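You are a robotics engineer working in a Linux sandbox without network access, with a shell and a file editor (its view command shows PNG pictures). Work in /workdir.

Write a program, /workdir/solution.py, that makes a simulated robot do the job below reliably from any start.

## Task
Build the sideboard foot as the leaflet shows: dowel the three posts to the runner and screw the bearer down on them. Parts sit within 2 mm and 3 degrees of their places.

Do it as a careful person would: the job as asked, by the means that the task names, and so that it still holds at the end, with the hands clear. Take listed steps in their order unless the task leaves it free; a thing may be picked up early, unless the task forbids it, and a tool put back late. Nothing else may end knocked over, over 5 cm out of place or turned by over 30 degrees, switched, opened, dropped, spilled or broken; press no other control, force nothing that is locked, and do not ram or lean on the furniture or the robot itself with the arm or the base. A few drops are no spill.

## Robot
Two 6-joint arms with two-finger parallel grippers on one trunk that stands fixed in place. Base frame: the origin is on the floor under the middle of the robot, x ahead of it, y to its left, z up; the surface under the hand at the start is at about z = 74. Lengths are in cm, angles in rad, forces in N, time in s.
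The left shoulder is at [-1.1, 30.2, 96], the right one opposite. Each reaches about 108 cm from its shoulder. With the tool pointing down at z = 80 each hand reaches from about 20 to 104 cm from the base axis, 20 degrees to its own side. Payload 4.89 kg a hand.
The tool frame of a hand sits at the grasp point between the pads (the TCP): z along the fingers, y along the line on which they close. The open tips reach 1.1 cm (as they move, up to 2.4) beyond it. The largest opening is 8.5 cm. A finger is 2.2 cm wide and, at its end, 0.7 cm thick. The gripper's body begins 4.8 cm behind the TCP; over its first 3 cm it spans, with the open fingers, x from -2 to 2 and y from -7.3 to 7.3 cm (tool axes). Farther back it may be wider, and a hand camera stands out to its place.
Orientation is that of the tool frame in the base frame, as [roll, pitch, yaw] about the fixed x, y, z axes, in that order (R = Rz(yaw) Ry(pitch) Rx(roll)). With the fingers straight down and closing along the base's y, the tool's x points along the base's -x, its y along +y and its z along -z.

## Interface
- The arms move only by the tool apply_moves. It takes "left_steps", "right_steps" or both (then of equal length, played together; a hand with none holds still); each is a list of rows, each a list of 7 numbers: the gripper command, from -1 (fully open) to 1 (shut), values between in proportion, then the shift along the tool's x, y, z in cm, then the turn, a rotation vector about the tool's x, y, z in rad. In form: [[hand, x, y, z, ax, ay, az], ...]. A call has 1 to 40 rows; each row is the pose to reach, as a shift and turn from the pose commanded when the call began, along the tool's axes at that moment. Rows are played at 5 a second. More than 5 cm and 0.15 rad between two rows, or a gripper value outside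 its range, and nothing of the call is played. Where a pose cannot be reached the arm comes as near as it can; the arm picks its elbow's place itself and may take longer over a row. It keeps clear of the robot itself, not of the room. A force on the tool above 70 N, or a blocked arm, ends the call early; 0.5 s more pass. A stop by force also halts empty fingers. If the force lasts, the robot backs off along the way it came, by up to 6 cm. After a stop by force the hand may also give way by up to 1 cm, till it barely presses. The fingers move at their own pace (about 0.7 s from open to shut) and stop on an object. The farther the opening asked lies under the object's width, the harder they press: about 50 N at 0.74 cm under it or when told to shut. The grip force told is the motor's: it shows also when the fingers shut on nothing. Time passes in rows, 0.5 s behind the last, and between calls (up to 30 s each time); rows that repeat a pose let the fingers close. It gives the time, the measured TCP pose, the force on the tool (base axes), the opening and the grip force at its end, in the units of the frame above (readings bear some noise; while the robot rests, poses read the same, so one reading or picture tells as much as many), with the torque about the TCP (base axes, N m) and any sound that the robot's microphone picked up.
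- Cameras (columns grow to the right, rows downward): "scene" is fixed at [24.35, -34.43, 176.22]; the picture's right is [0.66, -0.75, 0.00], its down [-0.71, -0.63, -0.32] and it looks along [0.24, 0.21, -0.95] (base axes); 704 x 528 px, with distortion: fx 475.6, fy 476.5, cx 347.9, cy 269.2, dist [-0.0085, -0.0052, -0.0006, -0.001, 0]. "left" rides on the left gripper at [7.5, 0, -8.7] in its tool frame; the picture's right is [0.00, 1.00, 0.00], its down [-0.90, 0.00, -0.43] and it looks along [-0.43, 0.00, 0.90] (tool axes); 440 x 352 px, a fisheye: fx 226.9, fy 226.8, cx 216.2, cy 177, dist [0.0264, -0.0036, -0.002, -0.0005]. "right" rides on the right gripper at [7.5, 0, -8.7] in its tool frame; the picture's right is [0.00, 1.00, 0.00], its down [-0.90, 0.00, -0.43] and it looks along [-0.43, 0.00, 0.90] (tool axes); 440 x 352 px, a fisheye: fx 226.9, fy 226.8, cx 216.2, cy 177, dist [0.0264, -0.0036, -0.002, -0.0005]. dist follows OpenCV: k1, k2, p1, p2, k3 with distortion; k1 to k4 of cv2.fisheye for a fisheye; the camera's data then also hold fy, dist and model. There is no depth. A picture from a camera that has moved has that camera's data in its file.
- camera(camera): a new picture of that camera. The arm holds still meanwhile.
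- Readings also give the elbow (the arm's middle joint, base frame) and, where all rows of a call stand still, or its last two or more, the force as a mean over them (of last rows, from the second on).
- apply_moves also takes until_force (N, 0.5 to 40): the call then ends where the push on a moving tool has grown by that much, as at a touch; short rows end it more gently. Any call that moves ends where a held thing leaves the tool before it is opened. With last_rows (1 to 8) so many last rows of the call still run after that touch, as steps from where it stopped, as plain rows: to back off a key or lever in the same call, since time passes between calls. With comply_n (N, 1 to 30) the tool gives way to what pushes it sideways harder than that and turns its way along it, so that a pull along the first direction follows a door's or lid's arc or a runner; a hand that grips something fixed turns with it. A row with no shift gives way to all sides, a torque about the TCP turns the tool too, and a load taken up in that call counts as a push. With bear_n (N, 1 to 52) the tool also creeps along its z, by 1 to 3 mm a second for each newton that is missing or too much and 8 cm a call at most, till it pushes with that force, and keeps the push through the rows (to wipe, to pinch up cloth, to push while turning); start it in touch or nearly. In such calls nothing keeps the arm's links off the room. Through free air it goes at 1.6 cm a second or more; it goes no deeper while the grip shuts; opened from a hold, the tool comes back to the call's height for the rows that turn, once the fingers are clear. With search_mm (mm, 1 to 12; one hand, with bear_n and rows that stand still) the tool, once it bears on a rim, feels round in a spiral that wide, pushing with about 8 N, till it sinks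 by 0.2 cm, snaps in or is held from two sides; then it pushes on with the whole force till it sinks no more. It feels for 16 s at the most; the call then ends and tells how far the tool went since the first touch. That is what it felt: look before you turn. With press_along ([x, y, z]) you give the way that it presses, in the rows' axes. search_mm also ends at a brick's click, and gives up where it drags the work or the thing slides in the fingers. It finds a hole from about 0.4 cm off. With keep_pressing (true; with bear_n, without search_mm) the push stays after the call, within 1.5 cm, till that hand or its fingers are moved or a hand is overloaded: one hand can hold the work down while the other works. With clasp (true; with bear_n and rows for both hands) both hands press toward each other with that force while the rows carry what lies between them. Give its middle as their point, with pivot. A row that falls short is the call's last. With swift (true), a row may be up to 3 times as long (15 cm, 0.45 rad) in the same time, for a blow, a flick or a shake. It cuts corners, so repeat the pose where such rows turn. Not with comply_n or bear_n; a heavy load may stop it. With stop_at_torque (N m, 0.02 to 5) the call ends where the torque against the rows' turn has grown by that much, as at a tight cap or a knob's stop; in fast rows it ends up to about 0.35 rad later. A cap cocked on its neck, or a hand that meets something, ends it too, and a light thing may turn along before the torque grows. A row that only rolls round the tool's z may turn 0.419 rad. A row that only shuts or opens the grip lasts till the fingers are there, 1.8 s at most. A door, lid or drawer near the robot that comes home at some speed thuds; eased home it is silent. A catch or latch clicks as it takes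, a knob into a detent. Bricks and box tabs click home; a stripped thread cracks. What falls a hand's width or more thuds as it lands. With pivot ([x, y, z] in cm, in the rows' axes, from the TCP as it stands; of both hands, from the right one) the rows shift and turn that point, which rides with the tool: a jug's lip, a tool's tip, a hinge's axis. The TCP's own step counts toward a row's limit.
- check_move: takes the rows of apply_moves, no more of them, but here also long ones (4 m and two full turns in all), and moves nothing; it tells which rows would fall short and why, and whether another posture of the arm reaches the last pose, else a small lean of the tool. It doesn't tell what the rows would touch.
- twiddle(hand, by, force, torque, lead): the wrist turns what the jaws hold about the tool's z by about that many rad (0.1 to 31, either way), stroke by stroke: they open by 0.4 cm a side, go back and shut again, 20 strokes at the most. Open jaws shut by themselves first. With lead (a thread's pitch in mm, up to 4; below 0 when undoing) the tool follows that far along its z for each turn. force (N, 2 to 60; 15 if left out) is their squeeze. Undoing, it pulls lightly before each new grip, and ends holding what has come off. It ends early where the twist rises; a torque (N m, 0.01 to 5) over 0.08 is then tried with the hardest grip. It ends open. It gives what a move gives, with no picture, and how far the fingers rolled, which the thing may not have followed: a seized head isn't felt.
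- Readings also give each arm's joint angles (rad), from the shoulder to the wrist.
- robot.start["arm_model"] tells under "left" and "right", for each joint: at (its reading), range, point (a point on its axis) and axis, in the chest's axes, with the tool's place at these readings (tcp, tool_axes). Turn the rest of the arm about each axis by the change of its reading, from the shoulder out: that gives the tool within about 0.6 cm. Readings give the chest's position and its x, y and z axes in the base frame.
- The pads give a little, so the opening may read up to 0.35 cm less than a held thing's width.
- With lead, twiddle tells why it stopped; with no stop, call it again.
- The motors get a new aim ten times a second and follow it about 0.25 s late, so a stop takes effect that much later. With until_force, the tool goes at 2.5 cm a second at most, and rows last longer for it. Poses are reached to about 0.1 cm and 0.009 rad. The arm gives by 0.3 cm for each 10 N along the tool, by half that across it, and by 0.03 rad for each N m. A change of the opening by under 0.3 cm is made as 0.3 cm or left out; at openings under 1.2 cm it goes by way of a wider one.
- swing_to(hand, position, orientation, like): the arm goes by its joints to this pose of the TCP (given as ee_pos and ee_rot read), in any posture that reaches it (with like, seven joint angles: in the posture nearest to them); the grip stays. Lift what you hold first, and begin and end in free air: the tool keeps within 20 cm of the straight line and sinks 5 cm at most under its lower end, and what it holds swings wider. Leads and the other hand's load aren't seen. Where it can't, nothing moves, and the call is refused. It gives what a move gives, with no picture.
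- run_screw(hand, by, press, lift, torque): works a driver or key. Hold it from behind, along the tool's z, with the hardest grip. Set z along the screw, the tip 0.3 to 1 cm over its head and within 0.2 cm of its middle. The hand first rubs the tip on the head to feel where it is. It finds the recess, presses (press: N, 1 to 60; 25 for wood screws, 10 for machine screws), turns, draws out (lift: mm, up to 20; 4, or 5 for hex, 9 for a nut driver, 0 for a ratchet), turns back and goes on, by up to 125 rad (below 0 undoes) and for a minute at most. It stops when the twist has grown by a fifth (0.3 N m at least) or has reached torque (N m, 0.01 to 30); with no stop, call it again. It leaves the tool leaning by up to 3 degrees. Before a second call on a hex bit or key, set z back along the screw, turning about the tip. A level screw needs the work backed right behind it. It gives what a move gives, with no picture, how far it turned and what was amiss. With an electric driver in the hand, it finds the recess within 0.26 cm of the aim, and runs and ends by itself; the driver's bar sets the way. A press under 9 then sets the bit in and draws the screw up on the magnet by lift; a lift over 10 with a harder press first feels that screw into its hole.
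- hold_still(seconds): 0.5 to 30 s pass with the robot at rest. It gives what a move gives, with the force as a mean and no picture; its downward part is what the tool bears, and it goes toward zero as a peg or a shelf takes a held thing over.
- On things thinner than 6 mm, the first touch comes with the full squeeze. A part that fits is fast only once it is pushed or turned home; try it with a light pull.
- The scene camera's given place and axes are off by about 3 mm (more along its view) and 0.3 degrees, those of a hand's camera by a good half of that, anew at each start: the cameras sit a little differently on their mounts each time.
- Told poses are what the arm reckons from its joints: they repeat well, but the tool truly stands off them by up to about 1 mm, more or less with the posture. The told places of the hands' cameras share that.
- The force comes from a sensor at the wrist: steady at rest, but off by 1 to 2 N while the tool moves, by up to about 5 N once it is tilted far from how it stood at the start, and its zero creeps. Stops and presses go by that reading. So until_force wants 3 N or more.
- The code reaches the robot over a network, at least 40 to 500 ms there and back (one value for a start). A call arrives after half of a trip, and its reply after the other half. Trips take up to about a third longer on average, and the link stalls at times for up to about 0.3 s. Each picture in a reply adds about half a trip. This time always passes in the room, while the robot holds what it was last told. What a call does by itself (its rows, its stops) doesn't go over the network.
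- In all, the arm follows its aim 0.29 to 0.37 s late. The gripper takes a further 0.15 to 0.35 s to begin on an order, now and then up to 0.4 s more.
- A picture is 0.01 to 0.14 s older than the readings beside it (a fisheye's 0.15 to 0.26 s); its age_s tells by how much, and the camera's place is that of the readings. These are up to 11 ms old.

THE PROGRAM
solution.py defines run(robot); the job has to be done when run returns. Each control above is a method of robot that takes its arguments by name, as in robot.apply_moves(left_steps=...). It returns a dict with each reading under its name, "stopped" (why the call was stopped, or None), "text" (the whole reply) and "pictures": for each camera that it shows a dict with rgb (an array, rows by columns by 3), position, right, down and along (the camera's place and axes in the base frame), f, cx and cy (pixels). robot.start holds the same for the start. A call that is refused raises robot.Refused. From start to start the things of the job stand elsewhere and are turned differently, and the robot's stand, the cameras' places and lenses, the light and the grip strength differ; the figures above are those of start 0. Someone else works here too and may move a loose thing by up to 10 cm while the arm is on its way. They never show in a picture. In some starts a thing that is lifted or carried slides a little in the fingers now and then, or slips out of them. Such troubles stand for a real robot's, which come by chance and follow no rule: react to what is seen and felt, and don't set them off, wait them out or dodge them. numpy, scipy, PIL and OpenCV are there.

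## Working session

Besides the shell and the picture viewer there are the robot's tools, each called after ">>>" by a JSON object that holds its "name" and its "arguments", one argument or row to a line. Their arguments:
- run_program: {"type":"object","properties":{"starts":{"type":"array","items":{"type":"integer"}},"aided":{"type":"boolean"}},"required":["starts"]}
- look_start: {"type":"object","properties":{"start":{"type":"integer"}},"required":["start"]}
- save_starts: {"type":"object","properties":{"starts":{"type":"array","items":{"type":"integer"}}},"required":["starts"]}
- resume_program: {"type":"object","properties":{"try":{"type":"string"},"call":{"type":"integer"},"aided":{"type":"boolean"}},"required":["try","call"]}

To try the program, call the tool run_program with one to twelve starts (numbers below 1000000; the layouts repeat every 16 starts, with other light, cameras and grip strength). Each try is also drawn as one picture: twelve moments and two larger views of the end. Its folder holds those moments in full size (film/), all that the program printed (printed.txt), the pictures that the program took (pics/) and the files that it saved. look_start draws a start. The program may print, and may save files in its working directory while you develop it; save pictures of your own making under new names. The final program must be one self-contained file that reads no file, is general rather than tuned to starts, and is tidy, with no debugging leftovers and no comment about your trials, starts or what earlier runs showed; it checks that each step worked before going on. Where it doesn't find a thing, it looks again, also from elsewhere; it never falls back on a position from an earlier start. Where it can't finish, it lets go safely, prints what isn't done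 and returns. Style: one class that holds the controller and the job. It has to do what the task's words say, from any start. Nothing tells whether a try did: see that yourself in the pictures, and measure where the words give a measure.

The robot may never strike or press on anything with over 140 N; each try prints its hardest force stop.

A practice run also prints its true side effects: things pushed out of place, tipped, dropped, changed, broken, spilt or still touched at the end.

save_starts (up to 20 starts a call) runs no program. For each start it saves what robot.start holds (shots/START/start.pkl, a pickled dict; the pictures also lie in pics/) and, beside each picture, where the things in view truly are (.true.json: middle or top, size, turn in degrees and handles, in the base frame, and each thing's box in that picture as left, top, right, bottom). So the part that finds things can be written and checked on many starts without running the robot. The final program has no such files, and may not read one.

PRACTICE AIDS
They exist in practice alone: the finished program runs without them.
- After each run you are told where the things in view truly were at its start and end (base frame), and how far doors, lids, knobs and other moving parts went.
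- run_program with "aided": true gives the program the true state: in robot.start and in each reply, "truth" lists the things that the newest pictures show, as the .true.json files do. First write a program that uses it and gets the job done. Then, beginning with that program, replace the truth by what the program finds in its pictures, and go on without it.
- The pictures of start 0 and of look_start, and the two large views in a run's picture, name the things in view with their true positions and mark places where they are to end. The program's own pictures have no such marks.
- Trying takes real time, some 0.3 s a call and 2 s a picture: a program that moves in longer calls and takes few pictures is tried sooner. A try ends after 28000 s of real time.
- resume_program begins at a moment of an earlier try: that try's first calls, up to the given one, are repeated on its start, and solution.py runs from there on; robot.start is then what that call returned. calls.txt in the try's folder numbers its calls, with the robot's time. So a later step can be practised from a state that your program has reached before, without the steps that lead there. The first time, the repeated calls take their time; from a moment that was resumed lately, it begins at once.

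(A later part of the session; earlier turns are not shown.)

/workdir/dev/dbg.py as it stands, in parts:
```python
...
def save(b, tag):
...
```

```bash
cd /workdir; sed -n 420,800p dev/b_job.py
```

```text
        return self.block.spot(-DRIVER_SEAT, 0, DRIVER_TOP - DRIVER.size[2] / 2)

    def over_runner(self, x, z, turn=0.0):
        return pointing_down(self.runner.spot(x, 0, z)[:3, 3], yaw_of(self.runner.frame) + np.pi / 2 + turn)

    def overlook(self, thing):
        """The tool pose from which the camera sees all of a long thing from straight above."""
        return self.grasp('left', thing.spot(0, 0, max(thing.top(), BENCH + 8) + 9), QUARTERS[1::2]) @ pose((-5, 0, 0))

    def calibrate_camera(self, hand):
        for _ in range(3):
            views = [self.watch(self.runner, hand, lambda: self.over_runner(0, 86), 0.5)]
            views += [self.view_from(hand, self.over_runner(-7, z, turn))
                      for z, turn in ((86, 1.1), (86, -1.1), (108, -1.1), (108, 1.1))]
            error, frame, misfits = calibrate(views, self.runner.frame)
            if len(misfits) >= 14 and misfits.std() < 0.4:
                self.mount[hand] = error
                return self.runner.put(frame)
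        raise Trouble(f'the {hand} camera cannot be calibrated')

    def sort_posts(self, overview):
        """Tells the narrow post from the wide ones."""
        for view in overview:
            view.frame = view.told @ self.mount[view.hand]
        for post in self.posts:
            views = [self.view_from('left', pointing_down([*post.frame[:2, 3], 88]))]
            views += [view for view in overview if np.linalg.norm(view.frame[:2, 3] - post.frame[:2, 3]) < 30]
            seen = best(fit(views, Thing(part, post.frame @ pose(turn=(0, 0, turn))), reaches=(8, 6, 4, 2.5, 2))
                        for part in (WIDE, NARROW) for turn in (0, np.pi / 2))
            post.part, post.frame = seen.part, seen.frame
        if [post.part is NARROW for post in self.posts].count(True) != 1:
            raise Trouble('the posts cannot be told apart')

    def sort_slots(self):
        """Tells the stand's dowels from its screws by their colour."""
        def viewpoint(ahead=-2, aside=2.5):
            return self.grasp('right', self.stand.spot(0, 0, 87), QUARTERS[1::2]) @ pose((ahead, aside, 0))

        views = [self.watch(self.stand, 'right', viewpoint, 0.55), self.view_from('right', viewpoint(-2, -2.5)),
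                 self.view_from('right', viewpoint(-5, 0))]
        self.stand.put(self.fit_thing(self.stand, views).frame)
        order = sorted(SLOTS, key=partial(slot_yellowness, views, self.stand.frame))
        self.screw_slots, self.dowel_slots = sorted(order[:3]), sorted(order[3:])

    def find_parts(self):
        overview = self.survey()
        self.park('right')
        self.calibrate_camera('left')
        self.sort_posts(overview)
        self.park('left')
        self.calibrate_camera('right')
        self.sort_slots()

    # ------------------------------------------------------------------------------------ dowels

    def take_dowel(self):
        """Draws a dowel out of the stand; tells with which hand."""
        slot = self.dowel_slots[0]

        def grasp():
            return self.grasp(hand, self.stand.spot(*slot, 80.6), QUARTERS, self.stand)

        for _ in range(4):
            hand = self.hand_for(self.stand.spot(*slot, 80.6)[:3, 3], 'right')
            self.opening[hand] = 2.4
            self.watch(self.stand, hand, lambda: raised(grasp(), 6) @ pose((-2, 0, 0)), 0.55)
            if self.close_on(hand, grasp(), DOWEL.size[0]):
                place = upright(*self.stand.spot(*self.dowel_slots.pop(0), 77.8)[:3, 3], heading(self.tool(hand)))
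                in_hand = inverse(self.tool(hand)) @ place
                in_hand[1, 3] = 0
                self.hold(hand, Thing(DOWEL, place), in_hand)
                self.lift(hand, 2, stride=0.5)
                self.lift(hand, 2)
                return hand
        raise Trouble('no dowel comes out of the stand')

    def insert_dowel(self, hand, x):
        def goal():
            tool = self.grasp(hand, self.runner.spot(x, 0, RUNNER_TOP + 4.6), np.arange(0, 6, np.pi / 6), self.runner)
            return tool @ pose((-self.held[hand].in_hand[0, 3], 0, 0))

        for _ in range(3):
            self.watch(self.runner, hand, lambda: at_height(goal(), 85) @ pose((-2, 0, 0)))
            self.travel(hand, goal(), rest=1)
            self.settle(hand, goal(), 4.3)
            self.lower(hand, RUNNER_TOP + 2.8, 15, 0.15)
            if self.height(hand) < RUNNER_TOP + 3.9:
                self.let_go(hand, 2.4)
                self.runner.holes.remove(x)
                return self.rise(hand, 82.5)
        raise Trouble('the dowel does not go into its hole')

    def set_dowel(self, x):
        hand = self.take_dowel()
        self.insert_dowel(hand, x)
        if abs(self.press(hand, DOWEL_TOP, (48, 60))) > HOME:
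            raise Trouble('the dowel does not go home')

    # ------------------------------------------------------------------------------------ posts

    def take_post(self, post):
        """Lifts a post by its ends; tells with which hand."""
        def grasp():
            return self.grasp(hand, raised(post.frame, 0.7), QUARTERS[1::2], post)

        for _ in range(4):
            hand = self.hand_for(raised(post.frame, 0.7)[:3, 3], 'left')
            self.opening[hand] = post.part.size[0] + 2.0
            self.watch(post, hand, lambda: raised(grasp(), 8))
            if self.close_on(hand, grasp(), post.part.size[0]):
                self.hold(hand, post, inverse(grasp()) @ post.frame)
                self.lift(hand, 3, stride=1.5, rest=2)
                return hand
        raise Astray(post)

    def insert_post(self, hand, post, x):
        def goal():
            seats = [self.runner.spot(x, 0, DOWEL_TOP + 3.3) @ pose(turn=(0, 0, turn)) for turn in (0, np.pi)]
            return min((seat @ inverse(post.in_hand) for seat in seats), key=lambda tool: abs(heading(tool)))

        for _ in range(3):
            self.watch(self.runner, hand, lambda: self.over_runner(x, 87) @ pose((-4, 0, 0)))
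            if not self.measure_load(hand):
                break
            self.move(hand, raised(goal(), 1), goal(), stride=2, rest=1)
            self.settle(hand, goal(), 4.0)
            self.lower(hand, goal()[2, 3] - 1.9, 22, 0.15)
            if not self.measure_load(hand):
                break
            seat = self.runner.spot(x, 0, POST_TOP - 3)
            off = (self.tool(hand) @ post.in_hand - seat)[:3, 3]
            if np.abs(off[:2]).max() < 0.7 and -0.5 < off[2] < 1.1:
                self.let_go(hand, post.part.size[0] + 2.0).frame = seat
                over = pointing_down([*seat[:2, 3], 87], heading(self.aim[hand]))
                return self.move(hand, at_height(self.aim[hand], 87), over, stride=2, rest=1)
            self.lift(hand, 3, rest=2)
        self.put_back(hand)
        raise Astray(post)

    def set_post(self, part, x):
        post = min((post for post in self.posts if post.part is part and post not in self.runner.riders),
                   key=lambda post: np.linalg.norm(post.frame[:2, 3] - self.runner.spot(x, 0, 0)[:2, 3]))
        hand = self.take_post(post)
        self.insert_post(hand, post, x)
        proud = self.press(hand, POST_TOP, (64 if part is WIDE else 48, 66))
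        if proud < -HOME:
            raise Astray(post)
        if proud > HOME:
            raise Trouble(f'the {part.name} does not go home')
        self.runner.riders.append(post)

    # ------------------------------------------------------------------------------------ a fallen post

    def fit_tumbled(self, thing, views, starts):
        thing.holes, fits = [], []
        for thing.frame in starts:
            fits.append(self.fit_thing(thing, views, slack=TUMBLED, reaches=(7, 5, 3, 2.5, 2)))
        thing.holes, thing.frame = list(thing.part.marks), best(fits).frame
        return best(fits).quality

    def inspect_post(self, post):
        """Measures how a post lies and, if an end is up, which; False if it is not where it was thought."""
        self.park('right')
        over = [*post.frame[:2, 3], post.top() + 8]
        views = [self.view_from('left', pointing_down(over, yaw)) for yaw in (1.3, 0, -1.3)]
        swaps = [pose(turn=turn) for turn in (*np.eye(3) * np.pi / 2, *np.outer((0, 1, -1), (1.2092,) * 3))]
        quality = self.fit_tumbled(post, views, [post.frame @ swap for swap in swaps])
        if post.frame[2, 2] < 0:
            post.frame = post.frame @ FLIP
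        if post.frame[2, 2] > 0.9 and foot_darkness(views, post) > 0.3:
            post.frame = post.frame @ FLIP
        return quality > 0.7

    def find_fallen(self, thing):
        poses = stretched_poses if thing is self.bearer else tumbled_poses
        inspect = self.inspect_bearer if thing is self.bearer else self.inspect_post
        self.park('right')
        x, y = thing.frame[:2, 3]
        for ahead, aside in ((0, 0), (0, 14), (8, -6), (-8, 6), (0, -16)):
            views = self.look_around('left', x + ahead, y + aside)
            for starts in poses(views, thing.part, (x + ahead, y + aside), self.standing(thing), self.clearance):
                if self.fit_tumbled(thing, views, starts) > 0.5 and self.stands_free(thing.part, thing.frame, thing) \
                        and inspect(thing):
                    return
        raise Trouble(f'the fallen {thing.part.name} is not found')

    def clear_spot(self, post):
        """The place and direction on the bench with the most room for tipping a post."""
        def tools(spot):
            return [raised(spot, 2.5) @ FLIP @ pose(turn=(0, lean, 0)) for lean in (TIPPING, 0, TIPPING - np.pi / 2)]

        def room(spot):
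            points = np.vstack([carry(tool, body) for tool in tools(spot)])
            beyond = np.maximum(points[:, :2], (spot[0, 3], -np.inf))
            least = min(3.0, gap(points, self.standing(post)), self.clearance(beyond).min())
            return least - 0.02 * np.linalg.norm(spot[:2, 3] - post.frame[:2, 3]) - 0.2 * abs(yaw_of(spot))

        body = np.vstack([hand_points(7.5), lattice((-6, -6, -30), (6, 6, -20))[::3]])
        shoulder = self.robot.start['arm_model']['left']['point'][0][:2]
        places = [place for place in product(range(28, 72, 2), range(-14, 34, 2))
                  if min(self.clearance(place), gap([(*place, BENCH + 1)], self.standing(post))) > 5
                  and np.linalg.norm(np.subtract(place, shoulder)) > 34]
        spots = [upright(*place, BENCH, yaw) for place, yaw in product(places, np.linspace(-2, 2, 9))]
        for spot in sorted(spots, key=room, reverse=True)[:150]:
            if self.reaches('left', raised(tools(spot)[1], 15), *tools(spot)):
                return spot
        raise Trouble(f'there is no room to stand the {post.part.name} up')

    def fetching_grasp(self, hand, post, goal):
        """The grasp from above, on any two faces of a post, that leaves the hand most room."""
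        options = []
        for axis, side, back in product(range(3), (1, -1), (0.9, 2.0)):
            across = side * post.frame[:3, axis]
            level = pointing_down(post.frame[:3, 3], np.arctan2(-across[0], across[1]))
            grasp = level @ pose(turn=(-np.arcsin(across[2]), 0, 0)) @ pose((0, 0, -back))
            twist = max(abs(heading(grasp)), abs(heading(goal @ inverse(post.frame) @ grasp)))
            if abs(across[2]) < 0.6:
                self.opening[hand] = post.part.size[axis] + 1.8
                room = min(0.8, self.room(hand, [raised(grasp, z) for z in (0, 2, 4, 6)], post))
                options.append((room - 0.2 * back - 0.5 * abs(across[2]) - 0.03 * twist - (twist > 2.4), grasp))
        return max(options, key=lambda option: option[0])[1]

    def shift_post(self, hand, post, grasp, goal):
        in_hand = inverse(grasp) @ post.frame
        width = np.abs(in_hand[1, :3]) @ post.part.size
        self.opening[hand] = width + 1.8
        if self.close_on(hand, grasp, width):
            self.hold(hand, post, in_hand)
            self.lift(hand, 4.5)
            self.travel(hand, raised(goal @ inverse(in_hand), 4.5), rest=1)
            self.lower(hand, self.height(hand) - 5, 5, 0.3)
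            self.let_go(hand, width + 1.8).frame = goal
            self.lift(hand, 8)

    def tip_post(self, post, spot):
        """Gives a post that rests at a spot a quarter turn about the spot's y."""
        axes = (inverse(spot) @ post.frame)[:2, :3]
        ahead, aside = axes[:, np.argmax(np.abs(axes[0]))]
        level = pointing_down(post.frame[:3, 3], yaw_of(spot) + np.arctan(aside / ahead))
        tipped = pose(turn=-np.pi / 2 * level[:3, 1]) @ post.frame
        grasp = level @ pose(turn=(0, TIPPING, 0)) @ pose((0, 0, -1.2))
        self.shift_post('left', post, grasp, laid_down(post.part, tipped, spot))

    def stand_up(self, post):
        """Finds a fallen post and tips it, a quarter turn at a time, till it stands on its foot."""
        self.find_fallen(post)
        spot = None
        for _ in range(7):
            flat = post.corners()[:, 2].min() < BENCH + 0.4 and np.abs(post.frame[2, :3]).max() > 0.995
            grasp = self.grasp('left', raised(post.frame, 0.7), QUARTERS[1::2], post)
            if flat and post.frame[2, 2] > 0.9 and (spot is not None or self.room('left', [grasp], post) > 0.8):
                post.frame = post.spot(0, 0, BENCH + 3)
                return
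            spot = self.clear_spot(post) if spot is None else spot
            there = inverse(spot) @ post.frame
            if abs(there[2, 2]) < 0.9 and there[0, 2] < 0:
                post.frame, there = post.frame @ FLIP, there @ FLIP
            if flat and np.linalg.norm(there[:2, 3]) < 2 and max(there[0, 2], -there[2, 2]) > 0.95:
                self.tip_post(post, spot)
            else:
                hand = self.hand_for(raised(post.frame, 0.9)[:3, 3], 'left')
                ready = laid_down(post.part, post.frame, spot)
                self.shift_post(hand, post, self.fetching_grasp(hand, post, ready), ready)
            if not self.inspect_post(post):
                self.find_fallen(post)
        raise Trouble(f'the fallen {post.part.name} cannot be stood up')

    # ------------------------------------------------------------------------------------ bearer

    def take_bearer(self, along, aside):
        """Grips the bearer this far along from its middle, which the camera then sees so far aside of the hand's."""
        bearer = self.bearer
        self.opening['left'] = 7.5
        for _ in range(4):
            self.watch(bearer, 'left', partial(self.overlook, bearer), 0.6)
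            yaws = [wrap(yaw_of(bearer.frame) + turn) for turn in (0, np.pi)]
            grasp = pointing_down(carry(bearer.frame, (along, 0, 1.4)), max(yaw for yaw in yaws if yaw < 2.4))
            if self.close_on('left', grasp, BEARER.size[1]):
                if 0.0 in self.fit_thing(bearer, [self.look('left')], reaches=FINE).marks:
                    in_hand = inverse(grasp) @ bearer.frame
                    in_hand[:2, 3] = (inverse(self.tool('left')) @ bearer.frame)[0, 3], aside
                    return self.hold('left', bearer, in_hand)
                self.jaws('left', 7.5)
        raise Astray(bearer)

    def beside_runner(self):
        """A free place for the bearer on the robot's side of the runner."""
        side = np.sign(inverse(self.runner.frame)[1, 3])
        body = lattice(*np.outer((-0.5, 0.5), BEARER.size))
        spots = [self.runner.spot(x, 11 * side, BENCH + 0.9) for x in (0, -3, -6, -9)]
        return max(spots, key=lambda spot: min(2.5, gap(carry(spot, body), self.standing(self.bearer))))

    def holding_bearer(self, place=None):
        """The tool pose that holds the bearer at a place, or else on the posts."""
        place = self.runner.spot(0, 0, BEARER_TOP - 0.9) if place is None else place
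        return max((place @ pose(turn=(0, 0, turn)) @ inverse(self.bearer.in_hand) for turn in (0, np.pi)), key=heading)

    def bring_bearer(self):
        """Carries the bearer low from the bench's edge to the runner, and only there up onto the posts."""
        self.lift('left', 1.5)
        if self.bearer.frame[0, 3] < self.beside_runner()[0, 3] - 1:
            self.travel('left', raised(self.holding_bearer(self.beside_runner()), 1.5), rest=0)
        for _ in range(3):
            z = self.holding_bearer()[2, 3]
            self.move('left', at_height(self.aim['left'], z + 2.5), raised(self.holding_bearer(), 2.5))
            if self.lower('left', z + 0.8, 5, 0.4) or self.lower('left', z - 0.6, 5, 0.12):
                return
            self.watch(self.runner, 'left', lambda: self.holding_bearer() @ pose((0, 8, -5)), 0.6)
        raise Trouble('the bearer does not come to rest on the posts')

    def slide_bearer(self):
        """Eases the bearer off the posts, slides it into line and lets it go; tells the tool's pose at that."""
        goal = at_height(self.holding_bearer(), self.height('left') + 0.15)
        self.move('left', at_height(self.aim['left'], goal[2, 3]), goal, stride=0.5, rest=1)
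        self.settle('left', goal, 1.4, BEARER.marks[-1])
        tool = self.tool('left')
        self.let_go('left', 7.5).frame = self.runner.spot(0, 0, BEARER_TOP - 0.9)
        self.lift('left', 5)
        return tool

    def watch_bearer(self):
        self.watch(self.bearer, 'left', partial(self.overlook, self.bearer), 0.6)

    def bearer_error(self):
        """How far the bearer's holes lie off their places over the runner."""
        holes = np.outer(BEARER.marks, (1, 0, 0))
        return np.hypot(*(carry(inverse(self.runner.frame) @ self.bearer.frame, holes) - holes)[:, :2].T).max()

    def true_bearer(self):
        """Lays the bearer on the posts, and shifts it till the camera shows its holes over the pilot holes.

        The joints move in small steps, so each attempt grips it at another place, where these fall differently.
        """
        asides = []
        for attempt in range(14):
            self.take_bearer(0.35 * np.sin(2.4 * attempt), np.mean(asides or [0]))
            if self.bearer.frame[2, 3] < POST_TOP:
                self.bring_bearer()
            tool = self.slide_bearer()
            self.watch_bearer()
            if self.bearer_error() < IN_LINE + 0.0006 * attempt ** 2:
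                return
            asides.append(np.clip((inverse(tool) @ self.bearer.frame)[1, 3], -0.2, 0.2))
        raise Trouble('the bearer does not lie true on the posts')

    def set_bearer(self):
        self.park('right')
        self.watch(self.runner, 'left', partial(self.overlook, self.runner))
        self.true_bearer()
        self.runner.riders.append(self.bearer)

    def measure_foot(self):
        """Measures the bearer from above, and the runner under it from the side."""
        self.watch_bearer()
        views = [self.view_from('left', self.side_view(turn)) for turn in (0.5, -0.5)]
        self.runner.put(best(self.fit_thing(self.runner, views, reaches=reaches) for reaches in (COARSE, FINE)).frame)

    def swing_bearer(self):
        """Turns the bearer about its right screw: leaning jaws press its edge against the left post's other side."""
        off = carry(inverse(self.runner.frame) @ self.bearer.frame, (-12.5, 0, 0))[1]
        lean = np.copysign(np.arctan2(BEARER.size[2], BEARER.size[1]), off)
        grip = self.runner.spot(-12.5, 0, BEARER_TOP - 0.9) @ pose(turn=(np.pi + lean, 0, 0))
        astride = pose(self.runner.frame[:3, 1] * off / 2) @ grip
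        self.opening['left'] = OPEN
        self.travel('left', astride @ pose((0, 0, -6)))
        if not self.move('left', astride, stride=0.5, until_force=6):
            self.opening['left'] = np.hypot(*BEARER.size[1:])
            self.move('left', grip, rest=5)
            self.jaws('left', OPEN)
        self.move('left', self.aim['left'] @ pose((0, 0, -7)), stride=2)

    def check_bearer(self):
        """Brings the bearer into line again if the driving of the first screw has shifted it."""
        self.park('right')
        self.runner.riders.remove(self.bearer)
        self.measure_foot()
        if not self.screwed and self.bearer_error() > IN_LINE:
            self.true_bearer()
        for _ in range(5):
            if self.bearer_error() < 0.2:
                self.runner.riders.append(self.bearer)
```

```bash
cd /workdir; sed -n 800,1200p dev/b_job.py
```

```text
                self.runner.riders.append(self.bearer)
                return self.park('left')
            self.swing_bearer()
            self.measure_foot()
        raise Trouble('the bearer cannot be turned into line')

    # ------------------------------------------------------------------------------------ a fallen bearer

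    def inspect_bearer(self, bearer):
        """Measures how the bearer lies and, if a broad face is up, which; False if it is not where it was thought."""
        self.park('right')
        over = self.overlook(bearer)
        views = [self.view_from('left', over @ pose(shift)) for shift in ((5, -9, 0), (-7, 0, 0), (5, 9, 0))]
        if self.fit_tumbled(bearer, views, [bearer.frame @ pose(turn=(roll, 0, 0)) for roll in (0, 0.3, -0.3)]) < 0.6:
            return False
        if abs(bearer.frame[2, 2]) > 0.7:
            bearer.frame = bearer.frame @ (FLIP if bearer.frame[2, 2] < 0 else np.eye(4))
            close = self.grasp('left', bearer.spot(0, 0, bearer.top() + 4), QUARTERS)
            view = self.view_from('left', close @ pose((-3, 0, 0)))
            bearer.frame = self.fit_thing(bearer, [view], slack=(0.3, 0.3, 0, 0, 0, 0), reaches=FINE).frame
            if sink_contrast(view, bearer) < 0.13:
                bearer.frame = bearer.frame @ FLIP
        return True

    def bearer_grips(self, offsets):
        """Tool poses in the bearer's frame: across its width and across its thickness, at offsets along it."""
        backs = (1.4, 2.2, 1.4, 2.2)
        return [pose(turn=(0, end, 0)) @ pose(turn=(quarter * np.pi / 2, 0, 0)) @ pose((offset, 0, -backs[quarter]))
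                for end, quarter, offset in product((0, np.pi), range(4), offsets)]

    def open_for(self, hand, part, grip):
        """Opens the hand for a grip on a part; tells the part's width there."""
        width = np.abs(grip[:3, 1]) @ part.size
        self.opening[hand] = width + 1.8
        return width

    def drag_bearer(self):
        """Draws the bearer away from the runner under the finger tips."""
        away = self.runner.frame[:3, 1] * np.sign((inverse(self.runner.frame) @ self.bearer.frame)[1, 3])
        self.opening['left'] = 0
        tool = self.grasp('left', self.bearer.spot(0, 0, self.bearer.top() + 2.4), QUARTERS, self.bearer)
        self.travel('left', raised(tool, 2))
        if self.lower('left', BENCH + 3, 5):
            self.move('left', pose(6 * away) @ self.aim['left'], stride=0.7, bear_n=10)
            self.aim['left'] = self.tool('left')
        self.lift('left', 6)
        self.bearer.frame = pose(6 * away) @ self.bearer.frame

    def hand_over(self, grip):
        """Passes the left hand's load to the right one, which takes it at this grip in the load's frame."""
        load = self.held['left']
        self.travel('left', MEETING)
        self.measure_load('left', slides=(0, 0.7, 1.4))
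        goal = self.tool('left') @ load.in_hand @ grip
        width = self.open_for('right', load.part, grip)
        self.travel('right', goal @ pose((0, 0, -9)))
        if self.move('right', goal, stride=0.6, until_force=8) or abs(self.jaws('right', 0) - width) > 0.35:
            raise Trouble(f'the {load.part.name} cannot be handed over')
        self.let_go('left', load.width + 1.8)
        self.hold('right', load, inverse(grip))
        self.move('left', MEETING @ pose((0, 0, -9)), stride=2)
        self.park('left')

    def shift_bearer(self, grip):
        """Lays the bearer beside the runner, with a quarter turn from hand to hand if that brings its top round."""
        bearer, hand = self.bearer, 'left'
        if not self.close_on(hand, bearer.frame @ grip, self.open_for(hand, BEARER, grip)):
            return
        self.hold(hand, bearer, inverse(grip))
        self.lift(hand, 2)
        if grip[2, 2] > 0.5 or grip[2, 1] < -0.5:
            offset = grip[:3, 3] @ grip[:3, 0]
            turned = (grip @ pose(turn=(-np.pi / 2, 0, 0)))[:3, :3]
            taking = next(each for each in self.bearer_grips([offset - 11]) if np.allclose(each[:3, :3], turned))
            self.hand_over(taking)
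            hand, grip = 'right', taking
        spot = self.beside_runner()
        level = self.grasp(hand, at_height(spot, BENCH + np.abs(grip[:3, 2]) @ BEARER.size / 2), QUARTERS[::2])
        goal = level @ pose(grip[:3, 3] @ grip[:3, :3])
        self.travel(hand, raised(goal, 2.5), rest=1)
        self.lower(hand, goal[2, 3] - 0.6, 5, 0.2)
        self.let_go(hand, bearer.width + 1.8).frame = goal @ bearer.in_hand
        self.lift(hand, 8)

    def right_bearer(self):
        """Finds the fallen bearer and brings it to lie flat, with its top up and room for the hand."""
        def room(grip):
            self.open_for('left', BEARER, grip)
            return self.room('left', [raised(bearer.frame @ grip, z) for z in (0, 2, 4, 6)], bearer)

        def workable(grip):
            tool = bearer.frame @ grip
            return tool[2, 2] < -0.65 and abs(heading(tool)) < 2.3 and room(grip) > 0.15

        def merit(grip):
            return min(0.8, room(grip)) - 0.4 * grip[2, 1] - 0.02 * abs(grip[0, 3]) - (bearer.frame @ grip)[2, 2]

        bearer = self.bearer
        self.find_fallen(bearer)
        for _ in range(6):
            middle = self.bearer_grips([0])[2]
            if bearer.frame[2, 2] > 0.998 and bearer.frame[2, 3] < BENCH + 1.3 and room(middle) > 0.6:
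                bearer.frame = bearer.spot(0, 0, BENCH + 0.9)
                return
            grips = [grip for grip in self.bearer_grips((2, 4, 6, 8)) if workable(grip)]
            if grips:
                self.shift_bearer(max(grips, key=merit))
            else:
                self.drag_bearer()
            if not self.inspect_bearer(bearer):
                self.find_fallen(bearer)
        raise Trouble('the fallen bearer cannot be laid right')

    # ------------------------------------------------------------------------------------ screws

    def take_driver(self):
        driver = self.driver
        self.opening['right'] = 7.0

        def viewpoint(turn=np.pi / 2):
            return pointing_down([*driver.frame[:2, 3], 101], wrap(yaw_of(self.block.frame) + turn))

        for _ in range(3):
            views = [self.watch(self.block, 'right', viewpoint, 0.55), self.view_from('right', viewpoint(np.pi))]
            driver.put(self.fit_thing(driver, views, reaches=(8, 5, 3, 2)).frame)
            grasp = pointing_down([*driver.frame[:2, 3], DRIVER_TOP - 2.85], wrap(yaw_of(driver.frame) + np.pi))
            if self.close_on('right', grasp, 4.2):
                self.hold('right', driver, inverse(at_height(grasp, self.height('right'))) @ driver.frame)
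                self.block.riders.remove(driver)
                self.panel_offset = driver.in_hand[2, 3] - panel_ends(self.look('right'), self.tool('right'))[0]
                return self.lift('right', 8, stride=1)
        raise Trouble('the driver cannot be gripped')

    def follow_driver(self, view):
        """Corrects the driver's pose for its sliding and tilting in the fingers; a tilt makes its panel seem longer."""
        near, far = panel_ends(view, self.tool('right'))
        tilt = pose(turn=(0, TILT_PER_CM * (far - near - PANEL), 0))
        self.driver.in_hand = tilt @ pose((0, 0, near + self.panel_offset), (np.pi, 0, 0))

    def bit_at(self, point, above=0.0, yaw=np.pi):
        """The tool pose that holds the driver upright with the tip of its bit this far over a point."""
        return raised(upright(*point, yaw), above) @ inverse(self.driver.in_hand @ BIT)

    def bring_bit(self, goal):
        """Brings the bit down to a goal from just above it; False if it touches something on the way."""
        self.move('right', raised(goal, 2.0), raised(goal, 1.2), stride=2, rest=1)
        if self.lower('right', goal[2, 3], 4, 0.3):
            return False
        self.settle('right', goal, 21.0)
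        return True

    def run_driver(self, **options):
        try:
            self.reading = self.robot.run_screw(hand='right', **options)
        except self.robot.Refused:
            self.reading = self.robot.hold_still(seconds=0.5)
        self.aim['right'] = self.tool('right')
        self.check_loads()

    def over_slot(self, above):
        """The tool pose with the bit this far over the place of the screw's head in the stand."""
        return self.bit_at(self.stand.spot(*self.slot, SCREW_HEAD)[:3, 3], above)

    def watch_slot(self):
        """How dark the screw's slot looks: a head hides it, an empty one shows its hole."""
        view = self.watch(self.stand, 'right', lambda: self.over_slot(7) @ pose((-5, 0, 0)), 0.6)
        self.follow_driver(view)
        mouth = np.array([*self.slot, STAND.size[2] / 2])
        return find_mark(view, view.usable, self.stand.frame, mouth, 0.24, 0.3)[1] or 0.0

    def take_screw(self, x):
        """Draws a screw out of the stand on the magnet of the bit, unless one is at hand for this hole."""
        if not self.held['right']:
            self.take_driver()
        if self.screw_on_bit or x not in self.bearer.holes:
            return
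        self.slot = self.screw_slots.pop(0)
        full = self.watch_slot()
        for nudge in NUDGES * 2:
            self.move('right', self.over_slot(6))
            if self.bring_bit(self.over_slot(0.6) @ pose((nudge, 0, 0))):
                self.run_driver(by=6, press=5, lift=20)
            self.lift('right', 3, stride=0.5)
            self.lift('right', 3)
            self.screw_on_bit = self.watch_slot() > max(0.08, full + 0.04)
            if self.screw_on_bit:
                return
        raise Trouble('the screw does not come out of the stand')

    def return_screw(self):
        """Lowers the screw into its slot again and levers the bit off it."""
        def lever(lean):
            tip = self.driver.in_hand @ BIT
            turns = [tip @ pose(turn=(turn, 0, 0)) @ inverse(tip) for turn in np.linspace(0, lean, 9)]
            return [self.aim['right'] @ turn for turn in turns]

        empty = self.watch_slot()
        for nudge in NUDGES:
            self.bring_bit(self.over_slot(SCREW_HANG - 0.2) @ pose((nudge / 2, 0, 0)))
            if not self.lower('right', self.over_slot(0.5)[2, 3], 4, 0.3):
                way = max(lever(-0.5), lever(0.5), key=lambda way: self.room('right', way, self.stand))
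                self.move('right', *way, way[-1] @ pose((0, 0, -2)), stride=1)
            self.lift('right', 6)
            self.screw_on_bit = self.watch_slot() > empty / 2
            if not self.screw_on_bit:
                return

    def watch_hole(self, x):
        """The middle of a hole of the bearer, and whether it is empty."""
        def viewpoint():
            return self.bit_at(self.bearer.spot(x, 0, BEARER_TOP)[:3, 3], SCREW_HANG + 5) @ pose((-4, 0, 0))

        view = self.watch(self.runner, 'right', viewpoint, 0.5)
        self.follow_driver(view)
        return self.hole_in(self.bearer, x, view)

    def drive_screw(self, x, attempts=5):
        """Drives a screw home. One that misses its pilot hole comes up on the bit, or stays standing in the bearer."""
        for attempt in range(attempts):
            if attempt and not self.screwed:
                self.check_bearer()
            hole, _ = self.watch_hole(x)
            self.bring_bit(self.bit_at(hole, SCREW_HANG + 0.7) @ pose((0.1 * np.sin(2 * attempt), 0, 0)))
            self.run_driver(by=125, press=35, lift=15)
            tight = 'twist' in (self.reading['stopped'] or '')
            self.follow_driver(self.look('right'))
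            down = (self.tool('right') @ self.driver.in_hand @ BIT)[2, 3] < BEARER_TOP + 0.3
            self.rise('right', self.bit_at(hole, SCREW_HANG + 2)[2, 3])
            _, empty = self.watch_hole(x)
            self.screw_on_bit = empty and not down
            self.bearer.holes = [each for each in self.bearer.holes if each != x] + [x] * empty
            if down and empty:
                raise Trouble('the screw has been lost on the way')
            if down and tight:
                return self.screwed.append(x)
        raise Missed('the screw does not go home')

    def set_screw(self, x, **options):
        """Fetches and drives a screw; a driver that has shifted far in the fingers is put back, to be taken anew."""
        self.park('left')
        self.take_screw(x)
        self.drive_screw(x, **options)
        askew, _, reach = (self.driver.in_hand @ BIT)[:3, 3]
        if len(self.screwed) < len(BEARER.marks) and (abs(askew) > 0.8 or reach > 19.9):
            self.return_driver()

    def set_left_screw(self):
        """If this screw misses its pilot hole, the middle one goes in first and draws the bearer into line."""
        try:
            self.set_screw(-12.5, attempts=2)
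        except Missed:
            self.set_middle_screw()
            self.set_screw(-12.5)

    def side_view(self, turn=0.0):
        """The tool pose from which the camera sees the posts under the bearer."""
        return self.over_runner(0, 86, turn) @ pose((6.5, 0, 0)) @ pose(turn=(0, -0.6, 0))

    def side_grip(self, pitch, back):
        """The tool pose that slopes in under the bearer to the narrow post, drawn back by this much."""
        z = RUNNER_TOP + 0.35 + 1.1 * np.cos(pitch)
        depth = ((POST_TOP - z) * np.cos(pitch) - 2.25) / np.sin(pitch) - 2.5
        return (self.over_runner(0, z) @ pose((-depth, 0, 0)) @ pose(turn=(0, pitch - np.pi / 2, 0))
                @ pose((0, 0, -2.5 - back)))

    def set_middle_screw(self):
        """The narrow post can spin on its one dowel, so the left hand holds it square meanwhile."""
        if 0.0 in self.screwed:
            return
        self.take_screw(0.0)
        self.park('right')
        self.opening['left'] = 6.5
        self.watch(self.runner, 'left', lambda: self.over_runner(0, 96) @ pose((-2, 0, 0)), 0.5)
        self.move('left', self.over_runner(0, 96) @ pose((6.5, 0, 0)), self.side_view(), rest=1)
        pitches = (pitch for pitch in SIDE_PITCHES
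                   if self.reaches('left', self.side_grip(pitch, 5), self.side_grip(pitch, 0)))
        pitch = next(pitches, SIDE_PITCHES[0])
        self.move('left', self.side_grip(pitch, 5), rest=2)
        try:
            if self.move('left', self.side_grip(pitch, 0), stride=0.5, until_force=6):
                raise Trouble('the fingers do not get round the narrow post')
            self.settle('left', self.side_grip(pitch, 0), 1.0)
            if abs(self.jaws('left', 0) - NARROW.size[0]) > 0.3:
                raise Trouble('the narrow post is not held square')
            self.drive_screw(0.0)
        finally:
            self.jaws('left', 6.5)
            self.move('left', self.side_grip(pitch, 5), stride=1)
            self.move('left', self.side_view())

    def return_driver(self):
        """Stands the driver in its hole in the block again, turned as it was."""
        def over_hole(above, hole=None):
            hole = self.block.spot(-DRIVER_SEAT, 0, BLOCK_TOP)[:3, 3] if hole is None else hole
            return self.bit_at(hole, above, yaw_of(self.block.frame))

        for nudge in NUDGES:
            view = self.watch(self.block, 'right', lambda: over_hole(8) @ pose((-3, 0, 0)), 0.6)
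            self.follow_driver(view)
            hole, _ = self.hole_in(self.block, -DRIVER_SEAT, view)
            if self.bring_bit(over_hole(0.5, hole) @ pose((nudge, 0, 0))):
                self.lower('right', over_hole(-7)[2, 3], 7, 0.3)
            if self.height('right') < over_hole(-5.5)[2, 3]:
                self.let_go('right', 7.0).frame = self.driver_seat()
                self.block.riders.append(self.driver)
                return self.lift('right', 7, stride=1.5)
            self.rise('right', over_hole(3)[2, 3])
        raise Trouble('the driver does not go into its block')

    def post_turns(self, view):
        """How far a view shows each post turned against the runner."""
        self.runner.put(self.fit_thing(self.runner, [view], reaches=FINE).frame)
        fits = [self.fit_thing(post, [view], slack=(0.3, 0.3, 0, 0, 0, 0.3), reaches=FINE) for post in self.posts]
        return [wrap(yaw_of(seen.frame) - yaw_of(self.runner.frame), np.pi) if seen.quality > 0.6 else np.inf
                for seen in fits]

    def check_foot(self):
        self.park('right')
        turns = []
        for turn in (0.5, -0.5, 0.0):
            self.move('left', self.side_view(turn), rest=2)
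            turns.append(self.post_turns(self.look('left')))
        self.move('left', self.over_runner(0, 96) @ pose((6.5, 0, 0)))
        if np.abs(np.median(turns, axis=0)).max() > np.radians(3):
            raise Trouble('a post does not stand square')

    # ------------------------------------------------------------------------------------ the whole

    def steps(self):
        steps = [('find the parts', self.find_parts)]
        for name, part, x, holes in STATIONS:
            steps += [(f'set a dowel for the {name} post', partial(self.set_dowel, hole)) for hole in holes]
            steps += [(f'set the {name} post', partial(self.set_post, part, x))]
        return steps + [('lay the bearer on the posts', self.set_bearer),
                        ('drive the right screw', partial(self.set_screw, 12.5)),
                        ('drive the left screw', self.set_left_screw),
                        ('drive the middle screw', self.set_middle_screw),
                        ('put the driver back', self.return_driver), ('check the foot', self.check_foot)]

    def persist(self, step):
        """Does a step, and does it anew after setting right a part that has gone astray in it."""
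        astray = None
        for _ in range(7):
            try:
                if astray:
                    self.recover(astray)
                return step()
            except Astray as mishap:
                astray = mishap.args[0]
        raise Trouble(f'the {astray.part.name} cannot be kept in hand')

    def recover(self, thing):
        if thing in self.posts:
            self.stand_up(thing)
        elif thing is self.bearer and not self.held['right']:
            self.right_bearer()
        else:
            raise Trouble(f'the {thing.part.name} is lost')

    def put_back(self, hand):
        """Sets what the hand holds down where it was taken from."""
        load = self.held[hand]
        if load is self.driver:
            if self.screw_on_bit:
                self.return_screw()
            return self.return_driver()
        goal = load.frame @ inverse(load.in_hand)
        self.lift(hand, 4)
        self.travel(hand, raised(goal, 6))
        self.lower(hand, goal[2, 3] - 0.3, 5)
        self.let_go(hand, min(OPEN, load.width + 1.8))
        self.lift(hand, 6)

    def clear_hands(self):
        for hand in HANDS:
            try:
                if self.held[hand]:
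                    self.put_back(hand)
                self.park(hand)
            except (Trouble, Astray, self.robot.Refused):
                print(f'The {hand} hand could not be cleared properly.')

    def build(self):
        steps = self.steps()
        try:
            while steps:
                self.persist(steps[0][1])
                steps.pop(0)
            print('The foot is built.')
        except Exception as trouble:
            print(f'Stopped: {trouble}. Not done: ' + '; '.join(name for name, _ in steps) + '.')
        self.clear_hands()


def run(robot):
    FootBuilder(robot).build()
```

```bash
cd /workdir; grep -n 'BERR\|swing_bearer<check' runs/061_start203/log.txt | cut -c1-200; cat dev/e24.py; cat dev/mk.sh
```

```text
12:BERR along -0.01 L -1.45 R -0.04
18:#397 t770 l travel<swing_bearer<check_bearer<persist<per [43.74  5.59 89.17] F [ 0.4 -1.  -0.2] w 8.53 g 0 
19:#398 t773 l swing_bearer<check_bearer<persist<persist [41.67  5.42 83.53] F [ 0.9 -0.6  0.3] w 8.53 g 0 
20:#399 t775 l swing_bearer<check_bearer<persist<persist [42.56  5.47 83.76] F [ 3.  -0.5  4. ] w 5.64 g 12 
21:#400 pic l jaws<swing_bearer<check_bearer<persist<persist<finish 
22:#401 pic s jaws<swing_bearer<check_bearer<persist<persist<finish 
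25:#402 t778 l jaws<jaws<swing_bearer<check_bearer<persist< [42.59  5.48 83.78] F [ 0.1 -0.7 -0.5] w 8.53 g 0 
26:#403 t780 l swing_bearer<check_bearer<persist<persist [44.8   5.61 90.11] F [ 0.4 -0.5 -0.7] w 8.53 g 0 
41:BERR along -0.03 L -0.49 R -0.05
47:#412 t798 l travel<swing_bearer<check_bearer<persist<per [44.61  5.55 89.16] F [ 0.3 -0.7 -0.7] w 8.53 g 0 
48:#413 t802 l swing_bearer<check_bearer<persist<persist [42.56  5.43 83.47] F [ 0.5 -0.4 -0.4] w 8.53 g 0 
49:#414 t804 l swing_bearer<check_bearer<persist<persist [42.81  5.45 83.59] F [-0.3  0.   2.4] w 5.52 g 9 
50:#415 pic l jaws<swing_bearer<check_bearer<persist<persist<finish 
51:#416 pic s jaws<swing_bearer<check_bearer<persist<persist<finish 
54:#417 t806 l jaws<jaws<swing_bearer<check_bearer<persist< [42.81  5.45 83.59] F [ 0.2 -0.3 -0.6] w 8.53 g 0 
55:#418 t807 l swing_bearer<check_bearer<persist<persist [45.19  5.57 90.12] F [ 0.1 -0.3 -0.7] w 8.53 g 0 
66:BERR along -0.00 L -0.39 R -0.04
72:#425 t824 l travel<swing_bearer<check_bearer<persist<per [44.83  5.57 89.19] F [ 0.5 -0.3 -0.6] w 8.53 g 0 
73:#426 t827 l swing_bearer<check_bearer<persist<persist [42.82  5.46 83.54] F [ 0.7 -0.2 -0.2] w 8.53 g 0 
74:#427 t829 l swing_bearer<check_bearer<persist<persist [43.03  5.5  83.6 ] F [-2.1  0.   2.9] w 5.45 g 5 
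75:#428 pic l jaws<swing_bearer<check_bearer<persist<persist<finish 
76:#429 pic s jaws<swing_bearer<check_bearer<persist<persist<finish 
79:#430 t832 l jaws<jaws<swing_bearer<check_bearer<persist< [43.04  5.48 83.53] F [-0.2 -0.8 -0.2] w 8.53 g 0 
80:#431 t833 l swing_bearer<check_bearer<persist<persist [45.37  5.6  90.11] F [ 0.4 -0.1 -0.8] w 8.53 g 0 
91:BERR along -0.01 L -0.33 R -0.04
97:#438 t850 l travel<swing_bearer<check_bearer<persist<per [45.07  5.56 89.17] F [ 0.3 -0.8 -0.1] w 8.53 g 0 
98:#439 t853 l swing_bearer<check_bearer<persist<persist [43.07  5.48 83.53] F [ 0.3 -0.2  0.1] w 8.53 g 0 
99:#440 t855 l swing_bearer<check_bearer<persist<persist [43.14  5.52 83.57] F [-1.3 -0.5  1.9] w 5.4 g 3 
100:#441 pic l jaws<swing_bearer<check_bearer<persist<persist<finish 
101:#442 pic s jaws<swing_bearer<check_bearer<persist<persist<finish 
104:#443 t857 l jaws<jaws<swing_bearer<check_bearer<persist< [43.23  5.52 83.54] F [-0.3 -0.5 -0.3] w 8.48 g 0 
105:#444 t859 l swing_bearer<check_bearer<persist<persist [45.63  5.58 90.13] F [-0.3 -0.1 -0.7] w 8.48 g 0 
116:BERR along -0.02 L -0.28 R -0.03
122:#451 t875 l travel<swing_bearer<check_bearer<persist<per [45.19  5.55 89.19] F [ 0.  -0.1  0. ] w 8.48 g 0 
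123:#452 t879 l swing_bearer<check_bearer<persist<persist [43.18  5.44 83.58] F [ 0.4 -0.8 -0.3] w 8.48 g 0 
124:#453 t881 l swing_bearer<check_bearer<persist<persist [43.23  5.51 83.64] F [-1.2 -0.4  1.6] w 5.36 g 2 
125:#454 pic l jaws<swing_bearer<check_bearer<persist<persist<finish 
126:#455 pic s jaws<swing_bearer<check_bearer<persist<persist<finish 
129:#456 t883 l jaws<jaws<swing_bearer<check_bearer<persist< [43.34  5.56 83.53] F [ 0.2 -0.1 -0.4] w 8.53 g 0 
130:#457 t884 l swing_bearer<check_bearer<persist<persist [45.66  5.61 90.17] F [ 0.4 -0.5 -0.5] w 8.53 g 0 
141:BERR along -0.00 L -0.25 R -0.03


def offs(self, f):
    holes = np.outer(BEARER.marks, (1, 0, 0))
    e = (carry(inverse(self.runner.frame) @ f, holes) - holes)[:, :2]
    return f'along {e[1, 0]:+.2f} L {e[0, 1]:+.2f} R {e[2, 1]:+.2f}'
_measure = FootBuilder.measure_foot
def measure_foot(self):
    _measure(self); print('BERR', offs(self, self.bearer.frame)); self.robot.show('bearer', 'runner', 'post')
FootBuilder.measure_foot = measure_foot
_jaws = FootBuilder.jaws
def jaws(self, hand, opening):
    if opening == OPEN: self.robot.camera(camera='left'); self.robot.camera(camera='scene'); self.robot.show('bearer', 'runner')
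    return _jaws(self, hand, opening)
FootBuilder.jaws = jaws
def run(robot):
    b = begin(robot, '/workdir/runs/060_start203/state_11.pkl', 389, first=11)
    b.aim = {h: b.tool(h) for h in HANDS}
    b.steps = lambda: [('check', b.check_bearer)]
    finish(b)
#!/bin/bash
cd /workdir; cat dev/a_vision.py dev/b_job.py dev/dbg.py ${1:+dev/$1.py} > solution.py; python3 -m pyflakes solution.py 2>/dev/null | grep -v "redefinition\|imported but"; python3 -c "import ast;ast.parse(open('/workdir/solution.py').read())"
```

```bash
cd /workdir; grep -n '^WIDE\|^NARROW\|^BEARER\|^RUNNER' dev/a_vision.py; ls runs/061_start203/pics | tail -60 | tr '\n' ' '; grep -n 'def finger_boxes' -A12 dev/a_vision.py
```

```text
23:RUNNER = Part('runner', (36.0, 5.0, 2.6), (-14.1, -10.9, 0.0, 10.9, 14.1), 0.38)
24:BEARER = Part('bearer', (33.0, 5.0, 1.8), (-12.5, 0.0, 12.5), 0.24)
25:WIDE = Part('wide post', (5.6, 3.6, 6.0), (0.0,), 0.15, 'pale')
26:NARROW = Part('narrow post', (4.0, 3.6, 6.0), (0.0,), 0.15, 'pale')
446_left.json 446_left.png 450_left.json 450_left.png 451_scene.json 451_scene.png 455_left.json 455_left.png 457_left.json 457_left.png 459_left.json 459_left.png 461_left.json 461_left.png 465_left.json 465_left.png 466_scene.json 466_scene.png 470_left.json 470_left.png 472_left.json 472_left.png 474_left.json 474_left.png 478_left.json 478_left.png 479_scene.json 479_scene.png 483_left.json 483_left.png 485_left.json 485_left.png 487_left.json 487_left.png 491_left.json 491_left.png 492_scene.json 492_scene.png 496_left.json 496_left.png 498_left.json 498_left.png 500_left.json 500_left.png 504_left.json 504_left.png 505_scene.json 505_scene.png 509_left.json 509_left.png 511_left.json 511_left.png 513_left.json 513_left.png 515_left.json 515_left.png 516_right.json 516_right.png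 517_scene.json 517_scene.png 126:def finger_boxes(width):
127-    """The gripper's fingers and links as (low corner, high corner) in the tool frame, for +y."""
128-    half, tip = width / 2, tip_reach(width)
129-    return [((-1.15, half, tip - 4.0), (1.15, half + 0.8, tip)),
130-            ((-0.9, half, tip - 6.0), (0.9, half + 1.7, tip - 1.6)),
131-            ((-1.9, half * 0.8 + 0.2, tip - 7.5), (1.9, half + 3.6, tip - 4.6)),
132-            ((-1.9, 0.5 * half + 0.6, -9.0), (1.9, 7.5, tip - 6.0))]
133-
134-
135-def make_view(picture, width, mount_error):
136-    """A hand camera's picture with its corrected pose, colour maps and the mask of usable pixels."""
137-    told = np.eye(4)
138-    left, _, right = np.linalg.svd(np.array([picture['right'], picture['down'], picture['along']], float).T)
```

```bash
cd /workdir; python3 -c "
from PIL import Image
d='runs/061_start203/pics/'
a=[Image.open(d+n).convert('RGB') for n in ('450_left.png','465_left.png','504_left.png','513_left.png')]
W=Image.new('RGB',(1760,1408))
for i,m in enumerate(a): W.paste(m.resize((880,704),Image.LANCZOS),((i%2)*880,(i//2)*704))
W.save('dev/swing_a.png')"; grep -n 'def tip_reach' -A4 dev/a_vision.py
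```

```text
75:def tip_reach(width):
76-    """How far the finger tips stand beyond the TCP at this opening."""
77-    return 2.4 - 5.7 * (1 - np.sqrt(1 - (width / 11.4 - 0.1) ** 2))
78-
79-
```

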